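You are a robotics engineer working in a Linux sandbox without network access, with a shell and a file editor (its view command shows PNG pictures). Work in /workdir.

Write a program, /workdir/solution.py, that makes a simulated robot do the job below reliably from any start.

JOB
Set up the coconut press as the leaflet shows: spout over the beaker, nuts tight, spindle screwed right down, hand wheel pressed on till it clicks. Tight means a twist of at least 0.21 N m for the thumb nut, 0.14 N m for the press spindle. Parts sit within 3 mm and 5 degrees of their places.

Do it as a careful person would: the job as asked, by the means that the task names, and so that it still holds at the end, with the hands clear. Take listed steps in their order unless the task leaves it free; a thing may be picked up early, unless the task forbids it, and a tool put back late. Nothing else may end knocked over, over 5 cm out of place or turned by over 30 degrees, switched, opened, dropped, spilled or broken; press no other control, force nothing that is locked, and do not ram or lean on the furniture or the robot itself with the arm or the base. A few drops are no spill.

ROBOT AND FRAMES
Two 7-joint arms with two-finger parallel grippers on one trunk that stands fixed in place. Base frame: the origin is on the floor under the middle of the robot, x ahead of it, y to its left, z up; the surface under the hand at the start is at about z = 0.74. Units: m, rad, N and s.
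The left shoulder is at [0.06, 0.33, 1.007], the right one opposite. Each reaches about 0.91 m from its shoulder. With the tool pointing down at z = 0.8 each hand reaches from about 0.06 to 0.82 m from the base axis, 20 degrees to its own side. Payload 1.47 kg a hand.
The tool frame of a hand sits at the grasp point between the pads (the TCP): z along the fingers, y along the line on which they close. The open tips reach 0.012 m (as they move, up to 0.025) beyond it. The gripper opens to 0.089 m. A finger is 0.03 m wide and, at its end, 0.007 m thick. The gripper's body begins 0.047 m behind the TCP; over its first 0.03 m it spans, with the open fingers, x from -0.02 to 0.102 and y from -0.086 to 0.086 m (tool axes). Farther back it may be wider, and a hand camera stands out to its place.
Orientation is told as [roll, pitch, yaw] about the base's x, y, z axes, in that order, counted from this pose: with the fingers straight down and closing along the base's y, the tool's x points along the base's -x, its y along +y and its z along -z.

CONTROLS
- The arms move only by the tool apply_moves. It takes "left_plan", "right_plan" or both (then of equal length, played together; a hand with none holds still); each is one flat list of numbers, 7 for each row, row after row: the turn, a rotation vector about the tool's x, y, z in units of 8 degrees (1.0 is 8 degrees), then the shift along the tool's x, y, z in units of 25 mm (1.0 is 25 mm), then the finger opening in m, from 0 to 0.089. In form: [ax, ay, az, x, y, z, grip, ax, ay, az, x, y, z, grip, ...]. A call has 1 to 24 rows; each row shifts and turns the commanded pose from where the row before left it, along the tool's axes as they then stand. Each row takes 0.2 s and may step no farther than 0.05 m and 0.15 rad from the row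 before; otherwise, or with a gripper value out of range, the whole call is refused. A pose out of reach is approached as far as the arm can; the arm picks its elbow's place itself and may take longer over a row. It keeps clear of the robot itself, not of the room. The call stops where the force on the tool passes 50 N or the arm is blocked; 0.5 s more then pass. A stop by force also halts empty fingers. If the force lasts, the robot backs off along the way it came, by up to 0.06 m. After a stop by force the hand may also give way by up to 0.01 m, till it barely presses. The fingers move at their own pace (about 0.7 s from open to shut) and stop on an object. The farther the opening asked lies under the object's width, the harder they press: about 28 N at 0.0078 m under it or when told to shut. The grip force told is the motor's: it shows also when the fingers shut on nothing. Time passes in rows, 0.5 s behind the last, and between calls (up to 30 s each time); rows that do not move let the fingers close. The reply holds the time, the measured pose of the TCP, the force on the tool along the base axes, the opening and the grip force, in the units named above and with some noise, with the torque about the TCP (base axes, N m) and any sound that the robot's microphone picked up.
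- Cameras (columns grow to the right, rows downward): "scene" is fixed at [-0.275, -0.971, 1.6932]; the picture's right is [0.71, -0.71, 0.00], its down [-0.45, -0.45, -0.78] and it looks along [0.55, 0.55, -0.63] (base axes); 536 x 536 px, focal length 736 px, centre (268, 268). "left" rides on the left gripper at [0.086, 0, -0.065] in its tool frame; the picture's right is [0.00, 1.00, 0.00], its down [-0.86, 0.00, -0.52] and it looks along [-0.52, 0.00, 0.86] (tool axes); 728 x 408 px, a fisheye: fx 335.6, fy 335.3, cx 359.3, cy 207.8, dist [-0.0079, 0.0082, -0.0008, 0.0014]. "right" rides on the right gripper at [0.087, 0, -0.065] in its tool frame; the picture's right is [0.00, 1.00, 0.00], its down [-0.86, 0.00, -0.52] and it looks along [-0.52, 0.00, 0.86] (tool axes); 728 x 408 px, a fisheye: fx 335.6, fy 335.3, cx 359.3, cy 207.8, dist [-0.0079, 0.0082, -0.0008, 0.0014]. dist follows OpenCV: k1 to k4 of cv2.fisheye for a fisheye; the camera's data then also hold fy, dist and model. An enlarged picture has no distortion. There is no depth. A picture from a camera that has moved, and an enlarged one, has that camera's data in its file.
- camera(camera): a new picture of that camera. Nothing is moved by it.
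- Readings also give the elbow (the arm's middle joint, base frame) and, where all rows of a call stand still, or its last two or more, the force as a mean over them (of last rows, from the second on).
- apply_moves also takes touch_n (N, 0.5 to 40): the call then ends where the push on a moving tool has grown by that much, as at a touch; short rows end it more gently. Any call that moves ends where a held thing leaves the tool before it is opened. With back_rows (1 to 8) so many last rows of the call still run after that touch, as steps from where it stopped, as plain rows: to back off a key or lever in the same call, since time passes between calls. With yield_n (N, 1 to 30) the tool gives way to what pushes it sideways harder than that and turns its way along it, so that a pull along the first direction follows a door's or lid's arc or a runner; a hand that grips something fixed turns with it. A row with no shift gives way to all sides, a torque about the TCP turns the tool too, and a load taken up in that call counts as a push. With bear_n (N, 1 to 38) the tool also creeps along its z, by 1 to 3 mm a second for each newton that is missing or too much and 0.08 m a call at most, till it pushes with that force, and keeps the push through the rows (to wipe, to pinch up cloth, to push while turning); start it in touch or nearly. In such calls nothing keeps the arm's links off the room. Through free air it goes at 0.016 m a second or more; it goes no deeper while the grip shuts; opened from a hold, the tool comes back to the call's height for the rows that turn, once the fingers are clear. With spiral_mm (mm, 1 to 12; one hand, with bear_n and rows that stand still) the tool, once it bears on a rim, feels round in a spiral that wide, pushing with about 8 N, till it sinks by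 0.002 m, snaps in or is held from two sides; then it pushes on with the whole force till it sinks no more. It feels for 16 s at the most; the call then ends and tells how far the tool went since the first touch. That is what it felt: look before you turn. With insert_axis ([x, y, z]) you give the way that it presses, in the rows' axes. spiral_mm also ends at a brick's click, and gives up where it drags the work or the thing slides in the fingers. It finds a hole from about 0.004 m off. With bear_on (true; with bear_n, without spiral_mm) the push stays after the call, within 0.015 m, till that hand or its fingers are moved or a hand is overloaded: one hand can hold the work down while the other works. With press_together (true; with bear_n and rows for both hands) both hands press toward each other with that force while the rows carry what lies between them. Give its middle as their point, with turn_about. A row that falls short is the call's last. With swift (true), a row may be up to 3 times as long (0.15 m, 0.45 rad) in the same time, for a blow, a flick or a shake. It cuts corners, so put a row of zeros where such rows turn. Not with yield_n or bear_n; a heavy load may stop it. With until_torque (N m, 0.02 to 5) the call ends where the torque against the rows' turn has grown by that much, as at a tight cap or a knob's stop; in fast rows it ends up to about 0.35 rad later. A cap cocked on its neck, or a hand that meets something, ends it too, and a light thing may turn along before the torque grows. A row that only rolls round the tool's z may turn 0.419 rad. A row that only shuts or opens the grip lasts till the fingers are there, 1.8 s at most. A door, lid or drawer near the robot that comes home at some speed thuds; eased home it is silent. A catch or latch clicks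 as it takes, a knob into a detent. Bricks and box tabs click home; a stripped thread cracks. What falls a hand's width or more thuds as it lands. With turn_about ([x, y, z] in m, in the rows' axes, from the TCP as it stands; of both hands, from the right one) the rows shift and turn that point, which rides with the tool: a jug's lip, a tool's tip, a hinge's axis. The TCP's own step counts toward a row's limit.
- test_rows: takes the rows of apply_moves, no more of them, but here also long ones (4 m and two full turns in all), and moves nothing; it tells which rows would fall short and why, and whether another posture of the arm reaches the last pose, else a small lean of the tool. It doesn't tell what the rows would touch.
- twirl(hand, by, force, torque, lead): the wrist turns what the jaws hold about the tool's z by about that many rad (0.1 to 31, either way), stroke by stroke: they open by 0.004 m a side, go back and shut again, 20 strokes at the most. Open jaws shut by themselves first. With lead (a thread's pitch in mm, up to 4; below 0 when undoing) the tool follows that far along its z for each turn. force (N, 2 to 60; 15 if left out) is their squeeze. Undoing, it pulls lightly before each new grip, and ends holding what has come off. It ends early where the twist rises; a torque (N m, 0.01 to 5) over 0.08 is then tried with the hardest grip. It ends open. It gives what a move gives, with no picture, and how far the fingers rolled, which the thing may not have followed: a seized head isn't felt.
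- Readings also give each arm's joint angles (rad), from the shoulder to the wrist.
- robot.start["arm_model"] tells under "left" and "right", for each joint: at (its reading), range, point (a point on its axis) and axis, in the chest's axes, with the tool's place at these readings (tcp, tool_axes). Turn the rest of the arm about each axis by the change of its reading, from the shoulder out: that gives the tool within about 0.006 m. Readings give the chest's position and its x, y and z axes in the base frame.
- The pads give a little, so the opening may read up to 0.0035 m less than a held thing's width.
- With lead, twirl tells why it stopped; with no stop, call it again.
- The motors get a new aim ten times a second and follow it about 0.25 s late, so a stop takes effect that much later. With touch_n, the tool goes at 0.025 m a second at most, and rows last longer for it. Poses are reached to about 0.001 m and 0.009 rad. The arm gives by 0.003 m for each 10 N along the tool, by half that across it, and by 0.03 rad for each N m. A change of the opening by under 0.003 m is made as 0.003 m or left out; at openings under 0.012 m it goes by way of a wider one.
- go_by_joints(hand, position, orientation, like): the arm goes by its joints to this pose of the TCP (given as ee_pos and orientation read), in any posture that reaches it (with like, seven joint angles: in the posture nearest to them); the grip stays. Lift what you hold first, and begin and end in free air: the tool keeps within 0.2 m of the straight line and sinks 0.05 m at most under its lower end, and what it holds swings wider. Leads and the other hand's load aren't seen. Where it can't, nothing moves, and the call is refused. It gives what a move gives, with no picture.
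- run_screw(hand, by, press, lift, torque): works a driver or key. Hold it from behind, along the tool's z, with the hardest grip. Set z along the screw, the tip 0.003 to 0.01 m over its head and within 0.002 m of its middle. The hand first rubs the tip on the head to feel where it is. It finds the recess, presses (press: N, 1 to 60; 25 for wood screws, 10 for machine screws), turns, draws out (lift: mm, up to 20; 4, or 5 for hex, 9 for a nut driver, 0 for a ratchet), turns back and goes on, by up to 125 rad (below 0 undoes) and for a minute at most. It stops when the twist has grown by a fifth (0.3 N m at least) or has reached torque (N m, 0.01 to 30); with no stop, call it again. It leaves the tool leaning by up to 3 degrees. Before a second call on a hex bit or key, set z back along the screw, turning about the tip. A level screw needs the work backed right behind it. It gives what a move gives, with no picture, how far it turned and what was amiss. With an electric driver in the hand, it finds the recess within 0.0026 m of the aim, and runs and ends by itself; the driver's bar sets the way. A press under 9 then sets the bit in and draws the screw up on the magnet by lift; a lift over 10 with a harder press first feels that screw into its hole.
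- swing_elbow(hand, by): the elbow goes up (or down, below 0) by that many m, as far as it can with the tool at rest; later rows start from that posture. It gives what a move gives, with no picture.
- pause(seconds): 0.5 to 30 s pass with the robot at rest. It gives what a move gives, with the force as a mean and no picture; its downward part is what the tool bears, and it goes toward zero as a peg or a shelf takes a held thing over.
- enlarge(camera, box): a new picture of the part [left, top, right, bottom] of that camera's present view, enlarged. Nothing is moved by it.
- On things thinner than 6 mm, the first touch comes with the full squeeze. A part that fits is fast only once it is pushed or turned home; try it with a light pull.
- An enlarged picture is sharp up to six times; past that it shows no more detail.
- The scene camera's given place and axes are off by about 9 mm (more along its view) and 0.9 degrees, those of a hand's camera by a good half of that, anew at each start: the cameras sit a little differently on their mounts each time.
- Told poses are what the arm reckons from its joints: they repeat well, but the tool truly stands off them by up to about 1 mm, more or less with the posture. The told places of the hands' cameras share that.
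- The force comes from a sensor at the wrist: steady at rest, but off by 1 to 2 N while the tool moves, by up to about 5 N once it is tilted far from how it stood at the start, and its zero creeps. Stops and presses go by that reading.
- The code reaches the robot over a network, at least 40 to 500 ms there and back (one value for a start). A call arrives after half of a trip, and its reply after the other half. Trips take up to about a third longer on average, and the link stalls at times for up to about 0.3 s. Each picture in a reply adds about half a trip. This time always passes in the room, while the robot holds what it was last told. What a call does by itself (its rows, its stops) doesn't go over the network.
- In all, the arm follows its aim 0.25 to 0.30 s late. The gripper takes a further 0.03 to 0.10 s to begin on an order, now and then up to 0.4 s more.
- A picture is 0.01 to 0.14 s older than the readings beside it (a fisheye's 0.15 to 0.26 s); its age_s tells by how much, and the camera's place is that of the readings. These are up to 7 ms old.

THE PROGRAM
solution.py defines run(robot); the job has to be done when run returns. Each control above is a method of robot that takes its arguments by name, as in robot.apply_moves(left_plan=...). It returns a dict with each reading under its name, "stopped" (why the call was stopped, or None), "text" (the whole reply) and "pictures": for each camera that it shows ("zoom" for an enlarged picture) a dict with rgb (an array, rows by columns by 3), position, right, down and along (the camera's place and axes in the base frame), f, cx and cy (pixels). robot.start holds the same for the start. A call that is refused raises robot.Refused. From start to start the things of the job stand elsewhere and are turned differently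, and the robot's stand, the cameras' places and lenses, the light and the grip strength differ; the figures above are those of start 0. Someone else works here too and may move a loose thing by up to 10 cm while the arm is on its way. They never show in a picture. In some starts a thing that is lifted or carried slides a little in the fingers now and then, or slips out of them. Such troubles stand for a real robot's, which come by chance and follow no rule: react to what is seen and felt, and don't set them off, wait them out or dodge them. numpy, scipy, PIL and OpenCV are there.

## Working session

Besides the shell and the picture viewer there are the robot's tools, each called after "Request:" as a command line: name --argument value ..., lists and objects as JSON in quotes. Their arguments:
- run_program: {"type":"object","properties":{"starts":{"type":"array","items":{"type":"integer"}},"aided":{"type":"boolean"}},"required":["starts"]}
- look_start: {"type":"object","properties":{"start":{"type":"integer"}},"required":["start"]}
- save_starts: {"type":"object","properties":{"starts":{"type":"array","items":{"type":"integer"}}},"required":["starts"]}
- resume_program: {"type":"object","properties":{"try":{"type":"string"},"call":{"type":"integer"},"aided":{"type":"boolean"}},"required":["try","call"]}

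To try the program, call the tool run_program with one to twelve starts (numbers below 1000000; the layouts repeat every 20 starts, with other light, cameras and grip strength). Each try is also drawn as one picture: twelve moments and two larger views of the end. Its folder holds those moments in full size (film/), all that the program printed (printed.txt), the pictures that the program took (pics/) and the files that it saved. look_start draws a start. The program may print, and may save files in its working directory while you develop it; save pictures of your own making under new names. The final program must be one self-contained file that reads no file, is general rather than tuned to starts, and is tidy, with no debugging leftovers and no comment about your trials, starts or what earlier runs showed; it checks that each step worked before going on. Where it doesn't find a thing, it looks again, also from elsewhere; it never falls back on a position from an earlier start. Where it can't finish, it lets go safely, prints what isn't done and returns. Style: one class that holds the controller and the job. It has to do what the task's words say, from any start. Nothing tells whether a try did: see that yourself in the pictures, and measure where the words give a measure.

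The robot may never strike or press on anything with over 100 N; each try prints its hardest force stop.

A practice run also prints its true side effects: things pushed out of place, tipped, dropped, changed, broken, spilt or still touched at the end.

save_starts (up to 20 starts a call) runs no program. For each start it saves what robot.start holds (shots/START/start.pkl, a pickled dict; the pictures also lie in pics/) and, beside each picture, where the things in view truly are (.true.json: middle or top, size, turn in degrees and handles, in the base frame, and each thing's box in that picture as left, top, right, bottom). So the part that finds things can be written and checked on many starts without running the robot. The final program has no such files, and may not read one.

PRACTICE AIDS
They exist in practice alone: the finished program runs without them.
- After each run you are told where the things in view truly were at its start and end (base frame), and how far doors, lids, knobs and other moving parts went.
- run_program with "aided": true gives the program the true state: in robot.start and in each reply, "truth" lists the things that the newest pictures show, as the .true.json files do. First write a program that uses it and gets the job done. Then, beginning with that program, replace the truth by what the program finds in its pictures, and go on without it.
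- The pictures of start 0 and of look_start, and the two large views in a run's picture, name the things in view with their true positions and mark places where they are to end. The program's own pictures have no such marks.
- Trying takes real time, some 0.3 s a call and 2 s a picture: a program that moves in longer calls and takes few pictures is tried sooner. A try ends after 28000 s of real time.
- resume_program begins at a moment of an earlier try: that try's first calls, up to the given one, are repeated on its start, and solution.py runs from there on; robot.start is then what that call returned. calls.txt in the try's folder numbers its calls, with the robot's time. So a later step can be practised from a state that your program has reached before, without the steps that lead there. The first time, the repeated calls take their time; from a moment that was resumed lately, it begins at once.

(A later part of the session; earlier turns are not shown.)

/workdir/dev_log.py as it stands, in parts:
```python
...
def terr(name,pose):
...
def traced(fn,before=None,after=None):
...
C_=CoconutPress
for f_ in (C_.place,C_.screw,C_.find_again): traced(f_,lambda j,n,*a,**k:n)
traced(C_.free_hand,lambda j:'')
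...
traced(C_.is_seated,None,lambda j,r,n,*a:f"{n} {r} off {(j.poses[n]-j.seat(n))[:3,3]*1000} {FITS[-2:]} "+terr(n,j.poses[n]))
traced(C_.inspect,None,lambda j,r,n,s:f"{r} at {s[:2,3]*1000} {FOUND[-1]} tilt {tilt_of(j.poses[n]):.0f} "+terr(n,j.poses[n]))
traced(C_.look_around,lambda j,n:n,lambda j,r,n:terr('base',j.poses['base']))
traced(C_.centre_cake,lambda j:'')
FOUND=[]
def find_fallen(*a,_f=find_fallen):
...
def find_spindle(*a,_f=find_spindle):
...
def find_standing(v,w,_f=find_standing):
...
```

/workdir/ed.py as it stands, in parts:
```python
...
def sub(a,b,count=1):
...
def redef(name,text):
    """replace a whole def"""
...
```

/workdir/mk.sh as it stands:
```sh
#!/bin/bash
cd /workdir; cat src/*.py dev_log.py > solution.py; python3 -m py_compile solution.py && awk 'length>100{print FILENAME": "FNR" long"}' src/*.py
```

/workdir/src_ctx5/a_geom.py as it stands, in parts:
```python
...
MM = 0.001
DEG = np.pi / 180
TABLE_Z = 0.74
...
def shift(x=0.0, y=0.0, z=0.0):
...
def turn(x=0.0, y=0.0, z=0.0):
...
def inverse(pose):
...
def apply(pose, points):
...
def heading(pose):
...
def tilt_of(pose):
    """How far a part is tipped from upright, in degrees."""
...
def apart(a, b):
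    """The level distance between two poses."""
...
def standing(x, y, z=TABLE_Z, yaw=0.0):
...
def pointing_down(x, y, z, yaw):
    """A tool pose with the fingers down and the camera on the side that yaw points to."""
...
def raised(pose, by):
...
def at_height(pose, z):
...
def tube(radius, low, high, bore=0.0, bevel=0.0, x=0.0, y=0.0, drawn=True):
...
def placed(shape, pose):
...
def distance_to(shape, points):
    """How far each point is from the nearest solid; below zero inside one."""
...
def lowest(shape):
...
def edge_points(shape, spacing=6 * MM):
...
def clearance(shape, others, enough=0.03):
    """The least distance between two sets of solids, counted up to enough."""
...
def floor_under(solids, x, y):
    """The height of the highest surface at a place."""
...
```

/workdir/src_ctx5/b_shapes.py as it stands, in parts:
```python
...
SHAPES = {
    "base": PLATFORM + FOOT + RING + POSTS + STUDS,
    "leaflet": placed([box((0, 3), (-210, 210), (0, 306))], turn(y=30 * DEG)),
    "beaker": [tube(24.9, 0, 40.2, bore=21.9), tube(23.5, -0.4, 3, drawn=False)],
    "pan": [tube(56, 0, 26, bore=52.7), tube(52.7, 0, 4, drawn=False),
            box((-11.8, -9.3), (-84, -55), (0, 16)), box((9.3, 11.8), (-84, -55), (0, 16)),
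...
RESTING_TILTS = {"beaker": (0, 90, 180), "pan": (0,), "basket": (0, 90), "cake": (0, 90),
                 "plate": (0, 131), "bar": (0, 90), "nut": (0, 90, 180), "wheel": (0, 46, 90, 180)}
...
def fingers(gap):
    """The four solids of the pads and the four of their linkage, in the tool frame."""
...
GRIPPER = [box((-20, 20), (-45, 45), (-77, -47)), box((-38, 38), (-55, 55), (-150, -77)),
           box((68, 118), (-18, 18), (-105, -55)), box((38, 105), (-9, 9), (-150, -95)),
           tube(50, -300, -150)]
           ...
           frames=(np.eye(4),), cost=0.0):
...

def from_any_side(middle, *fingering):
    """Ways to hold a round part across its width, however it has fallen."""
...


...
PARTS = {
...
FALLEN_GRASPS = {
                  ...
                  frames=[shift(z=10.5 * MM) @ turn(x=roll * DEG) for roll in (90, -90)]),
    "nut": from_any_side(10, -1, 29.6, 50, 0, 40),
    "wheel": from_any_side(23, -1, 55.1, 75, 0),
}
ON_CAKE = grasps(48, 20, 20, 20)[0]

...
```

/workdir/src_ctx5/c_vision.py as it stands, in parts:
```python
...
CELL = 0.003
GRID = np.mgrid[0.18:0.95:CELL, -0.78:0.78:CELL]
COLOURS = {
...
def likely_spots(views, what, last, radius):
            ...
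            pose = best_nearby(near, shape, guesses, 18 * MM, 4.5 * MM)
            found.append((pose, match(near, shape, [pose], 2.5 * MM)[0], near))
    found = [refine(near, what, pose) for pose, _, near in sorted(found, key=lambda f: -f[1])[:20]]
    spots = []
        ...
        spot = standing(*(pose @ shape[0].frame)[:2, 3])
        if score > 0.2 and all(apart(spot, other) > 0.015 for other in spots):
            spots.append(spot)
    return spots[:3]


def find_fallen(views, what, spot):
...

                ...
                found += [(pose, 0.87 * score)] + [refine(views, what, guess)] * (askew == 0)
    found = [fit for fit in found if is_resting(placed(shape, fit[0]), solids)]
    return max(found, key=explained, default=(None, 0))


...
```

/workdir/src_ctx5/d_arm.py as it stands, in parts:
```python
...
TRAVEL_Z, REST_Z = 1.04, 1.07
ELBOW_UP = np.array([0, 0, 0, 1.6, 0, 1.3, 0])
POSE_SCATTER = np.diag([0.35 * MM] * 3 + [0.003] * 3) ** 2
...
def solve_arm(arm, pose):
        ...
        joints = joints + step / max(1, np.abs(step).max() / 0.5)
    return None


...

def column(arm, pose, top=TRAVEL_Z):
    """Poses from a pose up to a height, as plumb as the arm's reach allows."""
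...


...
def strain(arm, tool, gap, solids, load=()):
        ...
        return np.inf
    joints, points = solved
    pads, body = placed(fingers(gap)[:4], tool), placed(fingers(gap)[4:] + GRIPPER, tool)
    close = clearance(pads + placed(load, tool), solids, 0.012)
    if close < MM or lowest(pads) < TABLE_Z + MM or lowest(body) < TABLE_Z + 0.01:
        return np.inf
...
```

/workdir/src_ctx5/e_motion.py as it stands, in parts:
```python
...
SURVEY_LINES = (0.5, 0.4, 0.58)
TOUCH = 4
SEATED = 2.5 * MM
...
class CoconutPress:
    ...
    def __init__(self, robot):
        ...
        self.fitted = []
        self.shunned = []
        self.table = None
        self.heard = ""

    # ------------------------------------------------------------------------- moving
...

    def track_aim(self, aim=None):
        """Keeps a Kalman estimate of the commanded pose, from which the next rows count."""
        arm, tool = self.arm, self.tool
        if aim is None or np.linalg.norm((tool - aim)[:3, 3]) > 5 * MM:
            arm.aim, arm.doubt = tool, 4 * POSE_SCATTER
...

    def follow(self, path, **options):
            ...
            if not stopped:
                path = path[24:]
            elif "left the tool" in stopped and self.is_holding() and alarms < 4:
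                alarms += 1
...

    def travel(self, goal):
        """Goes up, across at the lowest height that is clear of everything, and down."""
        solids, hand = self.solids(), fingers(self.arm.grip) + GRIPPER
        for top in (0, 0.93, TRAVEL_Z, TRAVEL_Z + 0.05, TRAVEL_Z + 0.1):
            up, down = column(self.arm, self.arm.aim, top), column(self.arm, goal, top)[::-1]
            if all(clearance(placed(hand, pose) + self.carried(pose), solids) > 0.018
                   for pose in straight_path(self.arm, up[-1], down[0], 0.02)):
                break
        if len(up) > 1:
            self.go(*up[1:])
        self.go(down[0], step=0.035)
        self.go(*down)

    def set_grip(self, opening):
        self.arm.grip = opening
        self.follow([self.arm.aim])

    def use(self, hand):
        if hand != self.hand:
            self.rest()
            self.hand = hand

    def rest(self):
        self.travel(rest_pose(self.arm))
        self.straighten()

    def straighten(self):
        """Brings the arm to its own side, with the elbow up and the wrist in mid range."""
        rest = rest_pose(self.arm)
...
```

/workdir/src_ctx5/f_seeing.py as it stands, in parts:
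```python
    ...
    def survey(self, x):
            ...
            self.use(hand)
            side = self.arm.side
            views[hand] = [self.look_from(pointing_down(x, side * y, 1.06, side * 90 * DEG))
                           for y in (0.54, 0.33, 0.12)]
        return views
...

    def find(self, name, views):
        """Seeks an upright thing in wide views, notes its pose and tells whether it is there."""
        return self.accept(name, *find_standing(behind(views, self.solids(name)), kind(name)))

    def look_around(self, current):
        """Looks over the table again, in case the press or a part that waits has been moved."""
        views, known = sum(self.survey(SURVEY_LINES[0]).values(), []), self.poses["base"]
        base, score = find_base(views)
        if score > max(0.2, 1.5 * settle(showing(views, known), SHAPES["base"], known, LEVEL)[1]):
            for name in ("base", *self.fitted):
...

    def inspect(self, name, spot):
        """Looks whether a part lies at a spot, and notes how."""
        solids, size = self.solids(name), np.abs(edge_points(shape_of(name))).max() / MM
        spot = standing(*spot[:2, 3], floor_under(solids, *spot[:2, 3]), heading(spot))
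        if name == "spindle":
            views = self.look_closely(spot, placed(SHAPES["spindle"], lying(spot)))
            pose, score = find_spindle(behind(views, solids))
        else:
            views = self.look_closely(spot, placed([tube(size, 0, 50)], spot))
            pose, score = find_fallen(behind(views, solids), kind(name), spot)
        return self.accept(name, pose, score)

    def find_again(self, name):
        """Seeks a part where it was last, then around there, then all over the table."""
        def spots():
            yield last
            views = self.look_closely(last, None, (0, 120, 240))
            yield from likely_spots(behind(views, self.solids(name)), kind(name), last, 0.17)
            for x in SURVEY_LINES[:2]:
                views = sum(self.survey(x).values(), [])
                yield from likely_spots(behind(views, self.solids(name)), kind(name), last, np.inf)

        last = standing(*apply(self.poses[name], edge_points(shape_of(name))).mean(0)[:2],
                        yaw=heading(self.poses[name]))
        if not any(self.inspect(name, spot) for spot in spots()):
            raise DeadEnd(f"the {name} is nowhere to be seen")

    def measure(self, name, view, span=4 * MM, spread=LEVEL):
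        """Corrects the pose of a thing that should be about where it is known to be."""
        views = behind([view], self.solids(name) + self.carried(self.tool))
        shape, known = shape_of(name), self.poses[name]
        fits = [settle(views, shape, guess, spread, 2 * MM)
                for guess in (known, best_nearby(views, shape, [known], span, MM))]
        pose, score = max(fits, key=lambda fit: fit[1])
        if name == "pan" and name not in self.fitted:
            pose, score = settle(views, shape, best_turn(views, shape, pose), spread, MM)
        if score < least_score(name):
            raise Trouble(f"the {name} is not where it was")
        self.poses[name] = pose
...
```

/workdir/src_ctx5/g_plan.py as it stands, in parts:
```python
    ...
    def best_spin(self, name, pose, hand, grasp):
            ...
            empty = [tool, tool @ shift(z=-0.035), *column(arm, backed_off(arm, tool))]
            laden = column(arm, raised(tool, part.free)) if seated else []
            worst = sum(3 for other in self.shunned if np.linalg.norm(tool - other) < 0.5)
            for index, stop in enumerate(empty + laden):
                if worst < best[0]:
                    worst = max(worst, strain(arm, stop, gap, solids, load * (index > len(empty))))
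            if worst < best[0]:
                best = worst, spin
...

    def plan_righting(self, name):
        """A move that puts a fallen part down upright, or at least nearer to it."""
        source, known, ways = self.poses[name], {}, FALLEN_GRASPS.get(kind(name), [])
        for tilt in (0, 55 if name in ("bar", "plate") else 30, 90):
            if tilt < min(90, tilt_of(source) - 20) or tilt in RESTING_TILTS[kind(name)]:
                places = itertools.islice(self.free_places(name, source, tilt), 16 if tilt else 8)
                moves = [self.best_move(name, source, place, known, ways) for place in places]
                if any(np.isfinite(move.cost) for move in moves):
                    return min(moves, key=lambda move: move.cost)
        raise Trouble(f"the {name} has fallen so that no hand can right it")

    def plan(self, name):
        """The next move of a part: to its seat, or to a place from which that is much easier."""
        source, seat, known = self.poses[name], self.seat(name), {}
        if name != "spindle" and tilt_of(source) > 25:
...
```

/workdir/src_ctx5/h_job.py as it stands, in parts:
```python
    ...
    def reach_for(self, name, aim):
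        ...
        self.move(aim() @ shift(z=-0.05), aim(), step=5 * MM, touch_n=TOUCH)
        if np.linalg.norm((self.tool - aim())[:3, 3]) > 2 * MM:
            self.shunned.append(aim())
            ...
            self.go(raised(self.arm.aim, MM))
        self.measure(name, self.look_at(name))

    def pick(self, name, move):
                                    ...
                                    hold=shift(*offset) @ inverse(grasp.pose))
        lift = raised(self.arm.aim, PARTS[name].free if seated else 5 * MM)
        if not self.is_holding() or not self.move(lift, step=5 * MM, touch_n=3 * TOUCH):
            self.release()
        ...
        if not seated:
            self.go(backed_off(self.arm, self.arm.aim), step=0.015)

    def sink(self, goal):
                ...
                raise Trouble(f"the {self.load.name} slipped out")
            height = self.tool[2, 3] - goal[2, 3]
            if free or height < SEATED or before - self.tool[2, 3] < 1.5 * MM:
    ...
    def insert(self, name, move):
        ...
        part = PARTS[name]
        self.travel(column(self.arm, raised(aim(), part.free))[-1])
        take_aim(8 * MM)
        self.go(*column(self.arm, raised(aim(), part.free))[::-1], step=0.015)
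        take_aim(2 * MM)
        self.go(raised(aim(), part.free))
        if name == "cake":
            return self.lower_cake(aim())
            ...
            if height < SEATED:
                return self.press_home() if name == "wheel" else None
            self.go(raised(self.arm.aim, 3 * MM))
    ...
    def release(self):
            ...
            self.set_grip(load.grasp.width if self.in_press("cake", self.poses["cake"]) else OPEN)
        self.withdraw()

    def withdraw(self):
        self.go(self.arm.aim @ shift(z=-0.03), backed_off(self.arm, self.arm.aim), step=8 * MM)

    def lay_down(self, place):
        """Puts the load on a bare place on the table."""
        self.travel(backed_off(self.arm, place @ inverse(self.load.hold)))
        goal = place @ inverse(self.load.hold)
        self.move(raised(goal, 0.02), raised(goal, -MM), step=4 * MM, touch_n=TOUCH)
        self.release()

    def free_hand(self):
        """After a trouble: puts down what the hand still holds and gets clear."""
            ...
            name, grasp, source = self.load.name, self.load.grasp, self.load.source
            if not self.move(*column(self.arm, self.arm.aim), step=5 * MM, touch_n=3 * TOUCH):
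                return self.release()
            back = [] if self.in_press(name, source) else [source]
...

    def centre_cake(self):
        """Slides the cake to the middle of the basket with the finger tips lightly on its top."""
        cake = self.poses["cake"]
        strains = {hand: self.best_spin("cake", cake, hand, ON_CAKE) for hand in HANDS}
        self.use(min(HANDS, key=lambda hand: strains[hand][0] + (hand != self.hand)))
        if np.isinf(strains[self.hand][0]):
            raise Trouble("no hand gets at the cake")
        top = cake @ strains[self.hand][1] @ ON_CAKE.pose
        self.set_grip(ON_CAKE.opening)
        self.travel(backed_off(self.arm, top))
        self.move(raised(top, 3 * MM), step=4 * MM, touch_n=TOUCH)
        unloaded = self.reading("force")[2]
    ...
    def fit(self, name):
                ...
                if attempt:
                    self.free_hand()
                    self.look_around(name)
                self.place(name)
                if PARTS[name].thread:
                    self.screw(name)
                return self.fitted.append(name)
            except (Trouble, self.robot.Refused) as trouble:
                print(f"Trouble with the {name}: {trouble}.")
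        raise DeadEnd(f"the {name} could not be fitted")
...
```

View /workdir/m.png

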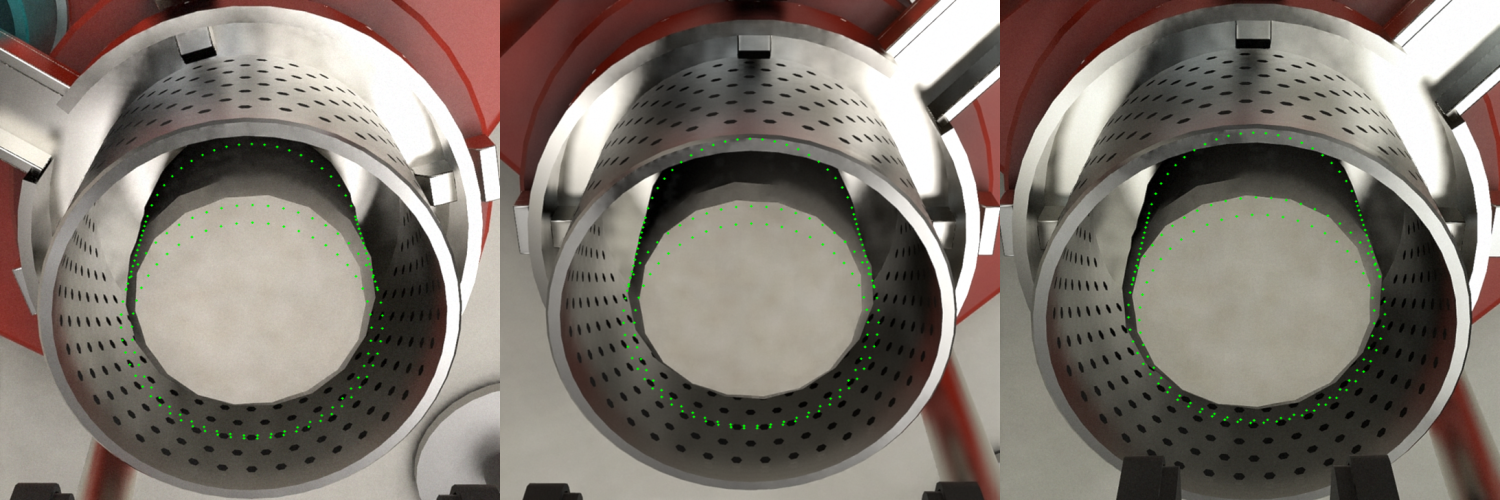

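```bash
cd /workdir && cat > /tmp/e1.py <<'E'
import sys; sys.path.insert(0,'/workdir')
from ed import *
redef('is_resting','''
def overlaps(shape, solids):
    """Whether a shape takes up room that some solids take up already."""
    core = [SimpleNamespace(**{**vars(solid), "half": np.maximum(solid.half - 2.5 * MM, 0.1 * MM),
                               "bore": 0, "bevel": 0}) for solid in shape]
    return distance_to(solids, edge_points(core)).min() < -0.5 * MM


def is_resting(shape, solids):
    """Whether a shape touches the table or some solids, and reaches into neither."""
    gap = min(lowest(shape) - TABLE_Z, clearance(shape, solids))
    return -2 * MM < gap < 3 * MM and not overlaps(shape, solids)
''')
redef('from_any_side','''
def from_any_side(middle, *fingering, off_centre=9):
    """Ways to hold a round part across its width, however it has fallen."""
    return grasps(*fingering, pitches=(0,), frames=[
        shift(z=middle * MM) @ turn(y=angle * DEG) @ shift(x=aside * MM)
        for angle in range(0, 360, 30) for aside in (0, off_centre, -off_centre)])
''')
sub('"nut": from_any_side(10, -1, 29.6, 50, 0, 40),','"nut": from_any_side(10, -3, 29.6, 46, 0, 40, off_centre=11.5),')
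sub('ON_CAKE = grasps(48, 20, 20, 20)[0]','ON_TOP = {"cake": grasps(48, 20, 20, 20)[0], "wheel": grasps(32, 0, 0, 0)[0]}')
sub('-0.78:0.78:CELL','-0.87:0.87:CELL')
sub('''            found.append((pose, match(near, shape, [pose], 2.5 * MM)[0], near))
''','''            if not overlaps(placed(shape, pose), solids) or what in ("pan", "basket"):
                found.append((pose, match(near, shape, [pose], 2.5 * MM)[0], near))
''')
sub('''            if not overlaps(placed(shape, pose), solids) or what in ("pan", "basket"):
                found.append((pose, match(near, shape, [pose], 2.5 * MM)[0], near))
''','''            found.append((pose, match(near, shape, [pose], 2.5 * MM)[0], near))
''')
sub('''        if score > 0.2 and all(apart(spot, other) > 0.015 for other in spots):
''','''        if (score > 0.2 and all(apart(spot, other) > 0.015 for other in spots)
                and not overlaps(placed(shape, pose), solids)):
''')
sub('''def column(arm''','''def lifted(pose):
    """The tool pose in which a part has just come off the table."""
    return raised(pose, 5 * MM) @ shift(z=-0.03)


def column(arm''')
sub('''    joints, points = solved
''','''    joints, points = solved
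    if np.linalg.norm(points[5, :2] - arm.shoulder[:2] * [1, -1]) < OTHER_ARM:
        return np.inf
''')
sub('''ELBOW_UP =''','''OTHER_ARM = 0.29
ELBOW_UP =''')
sub('''                path = path[24:]
''','''                path = path[24:] if self.has_reached(poses[-1]) else []
''')
sub('''    def track_aim(self''','''    def has_reached(self, pose, within=0.01):
        return np.linalg.norm((self.tool - pose)[:3, 3]) < within

    def track_aim(self''')
sub('if aim is None or np.linalg.norm((tool - aim)[:3, 3]) > 5 * MM:','if aim is None or not self.has_reached(aim, 5 * MM):')
sub('if np.linalg.norm((self.tool - aim())[:3, 3]) > 2 * MM:','if not self.has_reached(aim(), 2 * MM):')
redef('go','''
    def go(self, *waypoints, step=0.03, within=0.01):
        """A move through free air, which has to arrive."""
        if not self.move(*waypoints, step=step):
            raise Trouble(self.state["stopped"])
        if waypoints and not self.has_reached(waypoints[-1], within):
            raise Trouble("the arm fell short of its aim")
''')
redef('travel','''
    def travel(self, goal):
        """Goes up, across and down, clear of everything; a load is kept as low as may be."""
        def clear_height(pose):
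            for z in max(level, pose[2, 3]) + np.arange(0, 0.35, 0.01):
                tool = within_reach(arm, at_height(pose, z))
                moving = placed(hand, tool) + self.carried(tool)
                if z > REST_Z or min(lowest(moving) - TABLE_Z, clearance(moving, solids)) > 0.02:
                    break
            return z

        arm, solids, hand = self.arm, self.solids(), fingers(self.arm.grip) + GRIPPER
        level = (min if self.load else max)(arm.aim[2, 3], goal[2, 3])
        way = straight_path(arm, at_height(arm.aim, level), at_height(goal, level), 0.025)
        way = [arm.aim, *way[:-1], goal]
        least = ndimage.maximum_filter1d([clear_height(pose) for pose in way], 3)
        heights = np.minimum(np.maximum.accumulate(least), np.maximum.accumulate(least[::-1])[::-1])
        self.go(*column(arm, arm.aim, heights[0])[1:])
        self.go(*[within_reach(arm, at_height(pose, z)) for pose, z in zip(way, heights)][1:])
        self.go(*column(arm, goal, heights[-1])[-2::-1])
''')
redef('rest','''
    def rest(self):
        self.go(*column(self.arm, self.arm.aim, REST_Z), within=np.inf)
        self.go(rest_pose(self.arm), within=np.inf)
        self.straighten()
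''')
# seeing
redef('survey','''
    def survey(self, x, ys=(0.54, 0.33, 0.12)):
        """For each hand, views of its half of the table from a line across it."""
        views = {}
        for hand in sorted(HANDS, key=lambda other: other != self.hand):
            self.use(hand)
            poses = [pointing_down(x, self.arm.side * y, 1.06, self.arm.side * 90 * DEG) for y in ys]
            views[hand] = [self.look_from(within_reach(self.arm, pose)) for pose in poses]
        return views
''')
redef('accept',None)
redef('find','''
    def find(self, name, views):
        """Seeks an upright thing in wide views, notes its pose and tells whether it is there."""
        pose, score = find_standing(behind(views, self.solids(name)), kind(name))
        found = score > 1.15 * least_score(name)
        if found:
            self.poses[name] = pose
        return found
''')
redef('inspect','''
    def inspect(self, name, spot):
        """How a part would lie at a spot, and the score for it being there."""
        solids, size = self.solids(name), np.abs(edge_points(shape_of(name))).max() / MM
        spot = standing(*spot[:2, 3], floor_under(solids, *spot[:2, 3]), heading(spot))
        if name == "spindle":
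            views = self.look_closely(spot, placed(SHAPES["spindle"], lying(spot)))
            return find_spindle(behind(views, solids))
        views = self.look_closely(spot, placed([tube(size, 0, 50)], spot))
        return find_fallen(behind(views, solids), kind(name), spot)
''')
redef('find_again','''
    def find_again(self, name):
        """Seeks a part where it was last, then around there, then all over the table."""
        def searches():
            yield [last]
            views = self.look_closely(last, None, (0, 120, 240))
            yield likely_spots(behind(views, self.solids(name)), kind(name), last, 0.17)
            for line in ((0.5,), (0.38, WIDE_SURVEY), (0.62, WIDE_SURVEY)):
                views = sum(self.survey(*line).values(), [])
                yield likely_spots(behind(views, self.solids(name)), kind(name), last, np.inf)

        last = standing(*apply(self.poses[name], edge_points(shape_of(name))).mean(0)[:2],
                        yaw=heading(self.poses[name]))
        demands, best = np.multiply((1.8, 1.4, 1.15, 1.15, 1.15), least_score(name)), (None, 0)
        for spots, demand in zip(searches(), demands):
            for spot in spots:
                if best[1] <= demands[0]:
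                    best = max(best, self.inspect(name, spot), key=lambda fit: fit[1])
            if best[1] > demand:
                self.poses[name] = best[0]
                return
        raise DeadEnd(f"the {name} is nowhere to be seen")
''')
sub('TOUCH = 4','WIDE_SURVEY = (0.78, 0.56, 0.34, 0.12)\nTOUCH = 4')
sub('def measure(self, name, view, span=4 * MM, spread=LEVEL):','def measure(self, name, view, span=4 * MM, spread=LEVEL, demand=1.0):')
sub('''        if score < least_score(name):
            raise Trouble(f"the {name} is not where it was")''','''        if score < demand * least_score(name):
            raise Trouble(f"the {name} is not where it was")''')
sub('''        self.measure(name, self.look_at(name))
''','''        self.measure(name, self.look_at(name), demand=0.6)
''')
# planning
sub('''            laden = column(arm, raised(tool, part.free)) if seated else []
''','''            laden = column(arm, raised(tool, part.free) if seated else lifted(tool))
''')
sub('''            for index, stop in enumerate(empty + laden):
                if worst < best[0]:
                    worst = max(worst, strain(arm, stop, gap, solids, load * (index > len(empty))))
''','''            for stops, held in ((empty, []), (laden[::2], load)):
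                for stop in stops:
                    if worst < best[0]:
                        worst = max(worst, strain(arm, stop, gap, solids, held))
''')
redef('plan_righting','''
    def plan_righting(self, name):
        """A move that puts a fallen part down upright, or at least nearer to it."""
        source, known, ways = self.poses[name], {}, FALLEN_GRASPS.get(kind(name), [])
        tilts = 0, 55 if name in ("bar", "plate") else 30, 90
        for tilt, hover in itertools.product(tilts, (0, 4 * MM)):
            if tilt < min(90, tilt_of(source) - 20) or tilt in RESTING_TILTS[kind(name)]:
                places = itertools.islice(self.free_places(name, source, tilt), 16 if tilt else 8)
                moves = [self.best_move(name, source, raised(place, hover), known, ways)
                         for place in places]
                if any(np.isfinite(move.cost) for move in moves):
                    return min(moves, key=lambda move: move.cost)
        raise Trouble(f"the {name} has fallen so that no hand can right it")
''')
# job
sub('''        lift = raised(self.arm.aim, PARTS[name].free if seated else 5 * MM)
''','''        taken = self.arm.aim
        lift = raised(taken, PARTS[name].free if seated else 5 * MM)
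''')
sub('self.go(backed_off(self.arm, self.arm.aim), step=0.015)','self.go(lifted(taken), step=0.015)')
sub('''        self.travel(column(self.arm, raised(aim(), part.free))[-1])
        take_aim(8 * MM)
        self.go(*column(self.arm, raised(aim(), part.free))[::-1], step=0.015)
        take_aim(2 * MM)
        self.go(raised(aim(), part.free))
''','''        self.travel(raised(aim(), part.free + 0.012))
        for span in (5 * MM, 2 * MM):
            take_aim(span)
            self.go(raised(aim(), part.free), step=5 * MM)
''')
sub('''        self.heard = ""
        height =''','''        height =''')
sub('return self.press_home() if name == "wheel" else None','return None')
redef('withdraw','''
    def withdraw(self):
        self.go(self.arm.aim @ shift(z=-0.03), backed_off(self.arm, self.arm.aim), step=8 * MM,
                within=np.inf)
''')
redef('lay_down','''
    def lay_down(self, place):
        """Puts the load on a bare place on the table."""
        goal = place @ inverse(self.load.hold)
        self.travel(lifted(goal))
        self.move(raised(goal, 5 * MM), raised(goal, -MM), step=4 * MM, touch_n=TOUCH)
        self.release()
''')
sub('''            if not self.move(*column(self.arm, self.arm.aim), step=5 * MM, touch_n=3 * TOUCH):
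''','''            up = column(self.arm, self.arm.aim, self.arm.aim[2, 3] + PARTS[name].free)
            if not self.move(*up, step=5 * MM, touch_n=3 * TOUCH):
''')
redef('press_home','''
    def hover_over(self, name):
        """Brings the finger tips just over a part's top; returns the pose in which they touch."""
        pose, tips = self.poses[name], ON_TOP[name]
        strains = {hand: self.best_spin(name, pose, hand, tips) for hand in HANDS}
        self.use(min(HANDS, key=lambda hand: strains[hand][0] + (hand != self.hand)))
        if np.isinf(strains[self.hand][0]):
            raise Trouble(f"no hand gets at the {name}")
        top = pose @ strains[self.hand][1] @ tips.pose
        self.set_grip(tips.opening)
        self.travel(backed_off(self.arm, top))
        self.move(raised(top, 0.02), raised(top, 3 * MM), step=4 * MM, touch_n=TOUCH)
        return top

    def press_home(self):
        """Pushes on the middle of the wheel, harder each time, till it clicks."""
        self.hover_over("wheel")
        self.move(raised(self.arm.aim, -0.012), step=2 * MM, touch_n=TOUCH)
        for force in (14, 22, 30, 36, 40):
            if self.move(raised(self.arm.aim, -0.036), step=1.6 * MM, touch_n=force):
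                self.move(raised(self.arm.aim, 0.036), step=4 * MM)
            if "snap" in self.heard or "click" in self.heard:
                return self.withdraw()
        raise Trouble("the wheel doesn't click")
''')
redef('centre_cake','''
    def centre_cake(self):
        """Slides the cake to the middle of the basket with the finger tips lightly on its top."""
        top = self.hover_over("cake")
        unloaded = self.reading("force")[2]
        while self.reading("force")[2] < unloaded + 2.2 and self.tool[2, 3] > top[2, 3] - 8 * MM:
            self.go(raised(self.arm.aim, -0.4 * MM))
        offset = (self.seat("cake") - self.poses["cake"])[:2, 3]
        self.go(shift(*offset) @ self.arm.aim, step=0.5 * MM)
        self.withdraw()
''')
sub('''        self.shunned = []
        for attempt''','''        self.shunned, self.heard = [], ""
        for attempt''')
sub('''                    self.free_hand()
                    self.look_around(name)''','''                    self.free_hand()
                    self.rest()
                    self.look_around(name)''')
sub('''                    self.screw(name)
''','''                    self.screw(name)
                if name == "wheel":
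                    self.press_home()
''')
E
python3 /tmp/e1.py && python3 - <<'E'
s=open('/workdir/dev_log.py').read()
a=s.index("traced(C_.inspect"); b=s.index("\n",a)
s=s[:a]+'''traced(C_.inspect,None,lambda j,r,n,s:f"{r[1]:.2f} at {s[:2,3]*1000} "+(f"tilt {tilt_of(r[0]):.0f} "+terr(n,r[0]) if r[1] else ''))'''+s[b:]
s=s.replace("traced(C_.centre_cake,lambda j:'')","traced(C_.centre_cake,lambda j:'')\ntraced(C_.press_home,lambda j:'')")
open('/workdir/dev_log.py','w').write(s)
E
./mk.sh; cat tp.py; (timeout 550 python3 tp2.py 3 > /tmp/tp2.txt 2>&1 &); timeout 550 python3 tp.py 0 1 2 3 4 5 6 7 8 9; cat /tmp/tp2.txt
```

```text
src/f_seeing.py: 28 long
from tv import *
import sys,tr
s0=pickle.load(open('shots/1/start.pkl','rb'))
for k in map(int,sys.argv[1:]):
    d=load(k); T=true_poses(d['truth']); j=CoconutPress(SimpleNamespace(start=s0))
    T['first nut']=T.pop('nut1'); T['second nut']=T.pop('nut2')
    Y={2:40,12:154,32:154,17:158,37:158,35:169,38:-27}
    if k in Y:
        c=T['spindle']@shift(z=.0365); T['spindle']=lying(standing(*c[:2,3],yaw=Y[k]*DEG),c[2,3]*1000-740,lean(c)/DEG)
    j.poses={n:p for n,p in T.items() if kind(n) in SHAPES}
    j.table=cv2.convexHull(np.float32([p[:2,3] for p in j.poses.values()]))
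    o=f'{k}: '
    for n,p in PARTS.items():
        for it in range(3):
            t=time.time()
            try: r=j.plan(n)
            except Trouble as e: o+=f' [{n} FAIL]'; break
            o+=f" {kind(n)[:4]} {r.hand[0]}{[g is r.grasp for g in p.grasps].index(True)} {r.cost:.1f}({time.time()-t:.0f}s)"; j.hand=r.hand
            j.poses[n]=r.goal
            if j.in_press(n,r.goal): break
            o+='RELAY'
        j.poses[n]=j.seat(n)
        if p.thread:
            t=time.time(); r=j.plan_strokes(n); o+=f" [{r.hand[0]} {lean(r.grasp.pose)/DEG:.0f} {r.angle:.1f} {time.time()-t:.0f}s]"; j.hand=r.hand
            j.poses[n]=raised(j.seat(n),-p.thread.travel)
    print(o,flush=True)
0:  beak r0 1.5(7s) pan l0 1.0(1s) bask l0 0.6(6s) cake l0 1.2(3s) plat r2 1.5(7s) bar r0 0.7(0s) nut r2 1.2(5s) [r 0 4.7 4s] nut r2 1.2(4s) [r 0 4.7 5s] spin r4 3.6(6s)RELAY spin r0 0.6(2s) [r 0 4.7 4s] whee r0 0.8(3s)
3 beaker 90 at [0.42 0.08] dir -25 clr 3: l 1.3 lean 15>64 tilt 30 (34s);Traceback (most recent call last):
  File "/workdir/tp.py", line 5, in <module>
    d=load(k); T=true_poses(d['truth']); j=CoconutPress(SimpleNamespace(start=s0))
  File "/workdir/tv.py", line 4, in load
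    d=pickle.load(open(f'runs/{"006" if k<20 else "024"}_start{k}/log.pkl','rb')); return d
                  ~~~~^^^^^^^^^^^^^^^^^^^^^^^^^^^^^^^^^^^^^^^^^^^^^^^^^^^^^^^^^^
FileNotFoundError: [Errno 2] No such file or directory: 'runs/006_start1/log.pkl'
```

```bash
cd /workdir && python3 - <<'E'
from ed import *
sub('''            poses = [pointing_down(x, self.arm.side * y, 1.06, self.arm.side * 90 * DEG) for y in ys]
''','''            side = self.arm.side
            poses = [pointing_down(x, side * y, 1.06, side * 90 * DEG) for y in ys]
''')
E
./mk.sh; timeout 560 python3 tp.py 2 3 4 5 6 7 8 9 10 12; cat /tmp/tp2.txt
```

```text
2:  beak r0 1.1(8s) pan l0 1.9(2s) bask l0 0.7(5s) cake l0 1.1(2s) plat r0 1.3(7s) bar r0 0.6(0s) nut r2 1.5(8s) [r 0 4.7 5s] nut r2 1.2(7s) [r 0 4.7 4s] spin l0 1.4(2s) [l 0 4.7 4s] whee r0 1.1(4s)
3:  beak r0 1.3(7s) pan r1 1.4(2s) bask l0 0.7(8s) cake l0 1.2(2s) plat r0 0.8(5s) bar r0 1.0(1s) nut r0 1.1(7s) [r 0 4.7 5s] nut r1 1.3(5s) [r 0 4.7 7s] spin l0 1.2(2s) [r 0 4.7 5s] whee r0 1.2(6s)
3 beaker 90 at [0.42 0.08] dir -25 clr 3: l 1.3 lean 15>64 tilt 30 (34s);
3 beaker 180 at [0.36 0.13] dir -90 clr 30: l 0.7 lean 30>61 tilt 90 (29s); l 1.1 lean 61>30 tilt 0 (33s);
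3 basket 90 at [0.7  0.39] dir -165 clr 30: l 0.9 lean 64>30 tilt 0 (12s);
3 cake 90 at [0.59 0.38] dir -0 clr 4: l 1.2 lean 30>61 tilt 30 (5s);
3 plate 131 at [0.4  0.04] dir -105 clr 30: l 0.8 lean 41>35 tilt 55 (16s);
3 bar 90 at [ 0.71 -0.35] dir 15 clr 30: r 1.1 lean 0>35 tilt 55 (1s);
3 first nut 180 at [ 0.44 -0.45] dir -90 clr 30: r 1.2 lean 60>30 tilt 90 (10s); r 1.2 lean 30>61 tilt 30 (5s);Traceback (most recent call last):
  File "/workdir/tp.py", line 5, in <module>
    d=load(k); T=true_poses(d['truth']); j=CoconutPress(SimpleNamespace(start=s0))
  File "/workdir/tv.py", line 4, in load
    d=pickle.load(open(f'runs/{"006" if k<20 else "024"}_start{k}/log.pkl','rb')); return d
                  ~~~~^^^^^^^^^^^^^^^^^^^^^^^^^^^^^^^^^^^^^^^^^^^^^^^^^^^^^^^^^^
FileNotFoundError: [Errno 2] No such file or directory: 'runs/006_start4/log.pkl'
```

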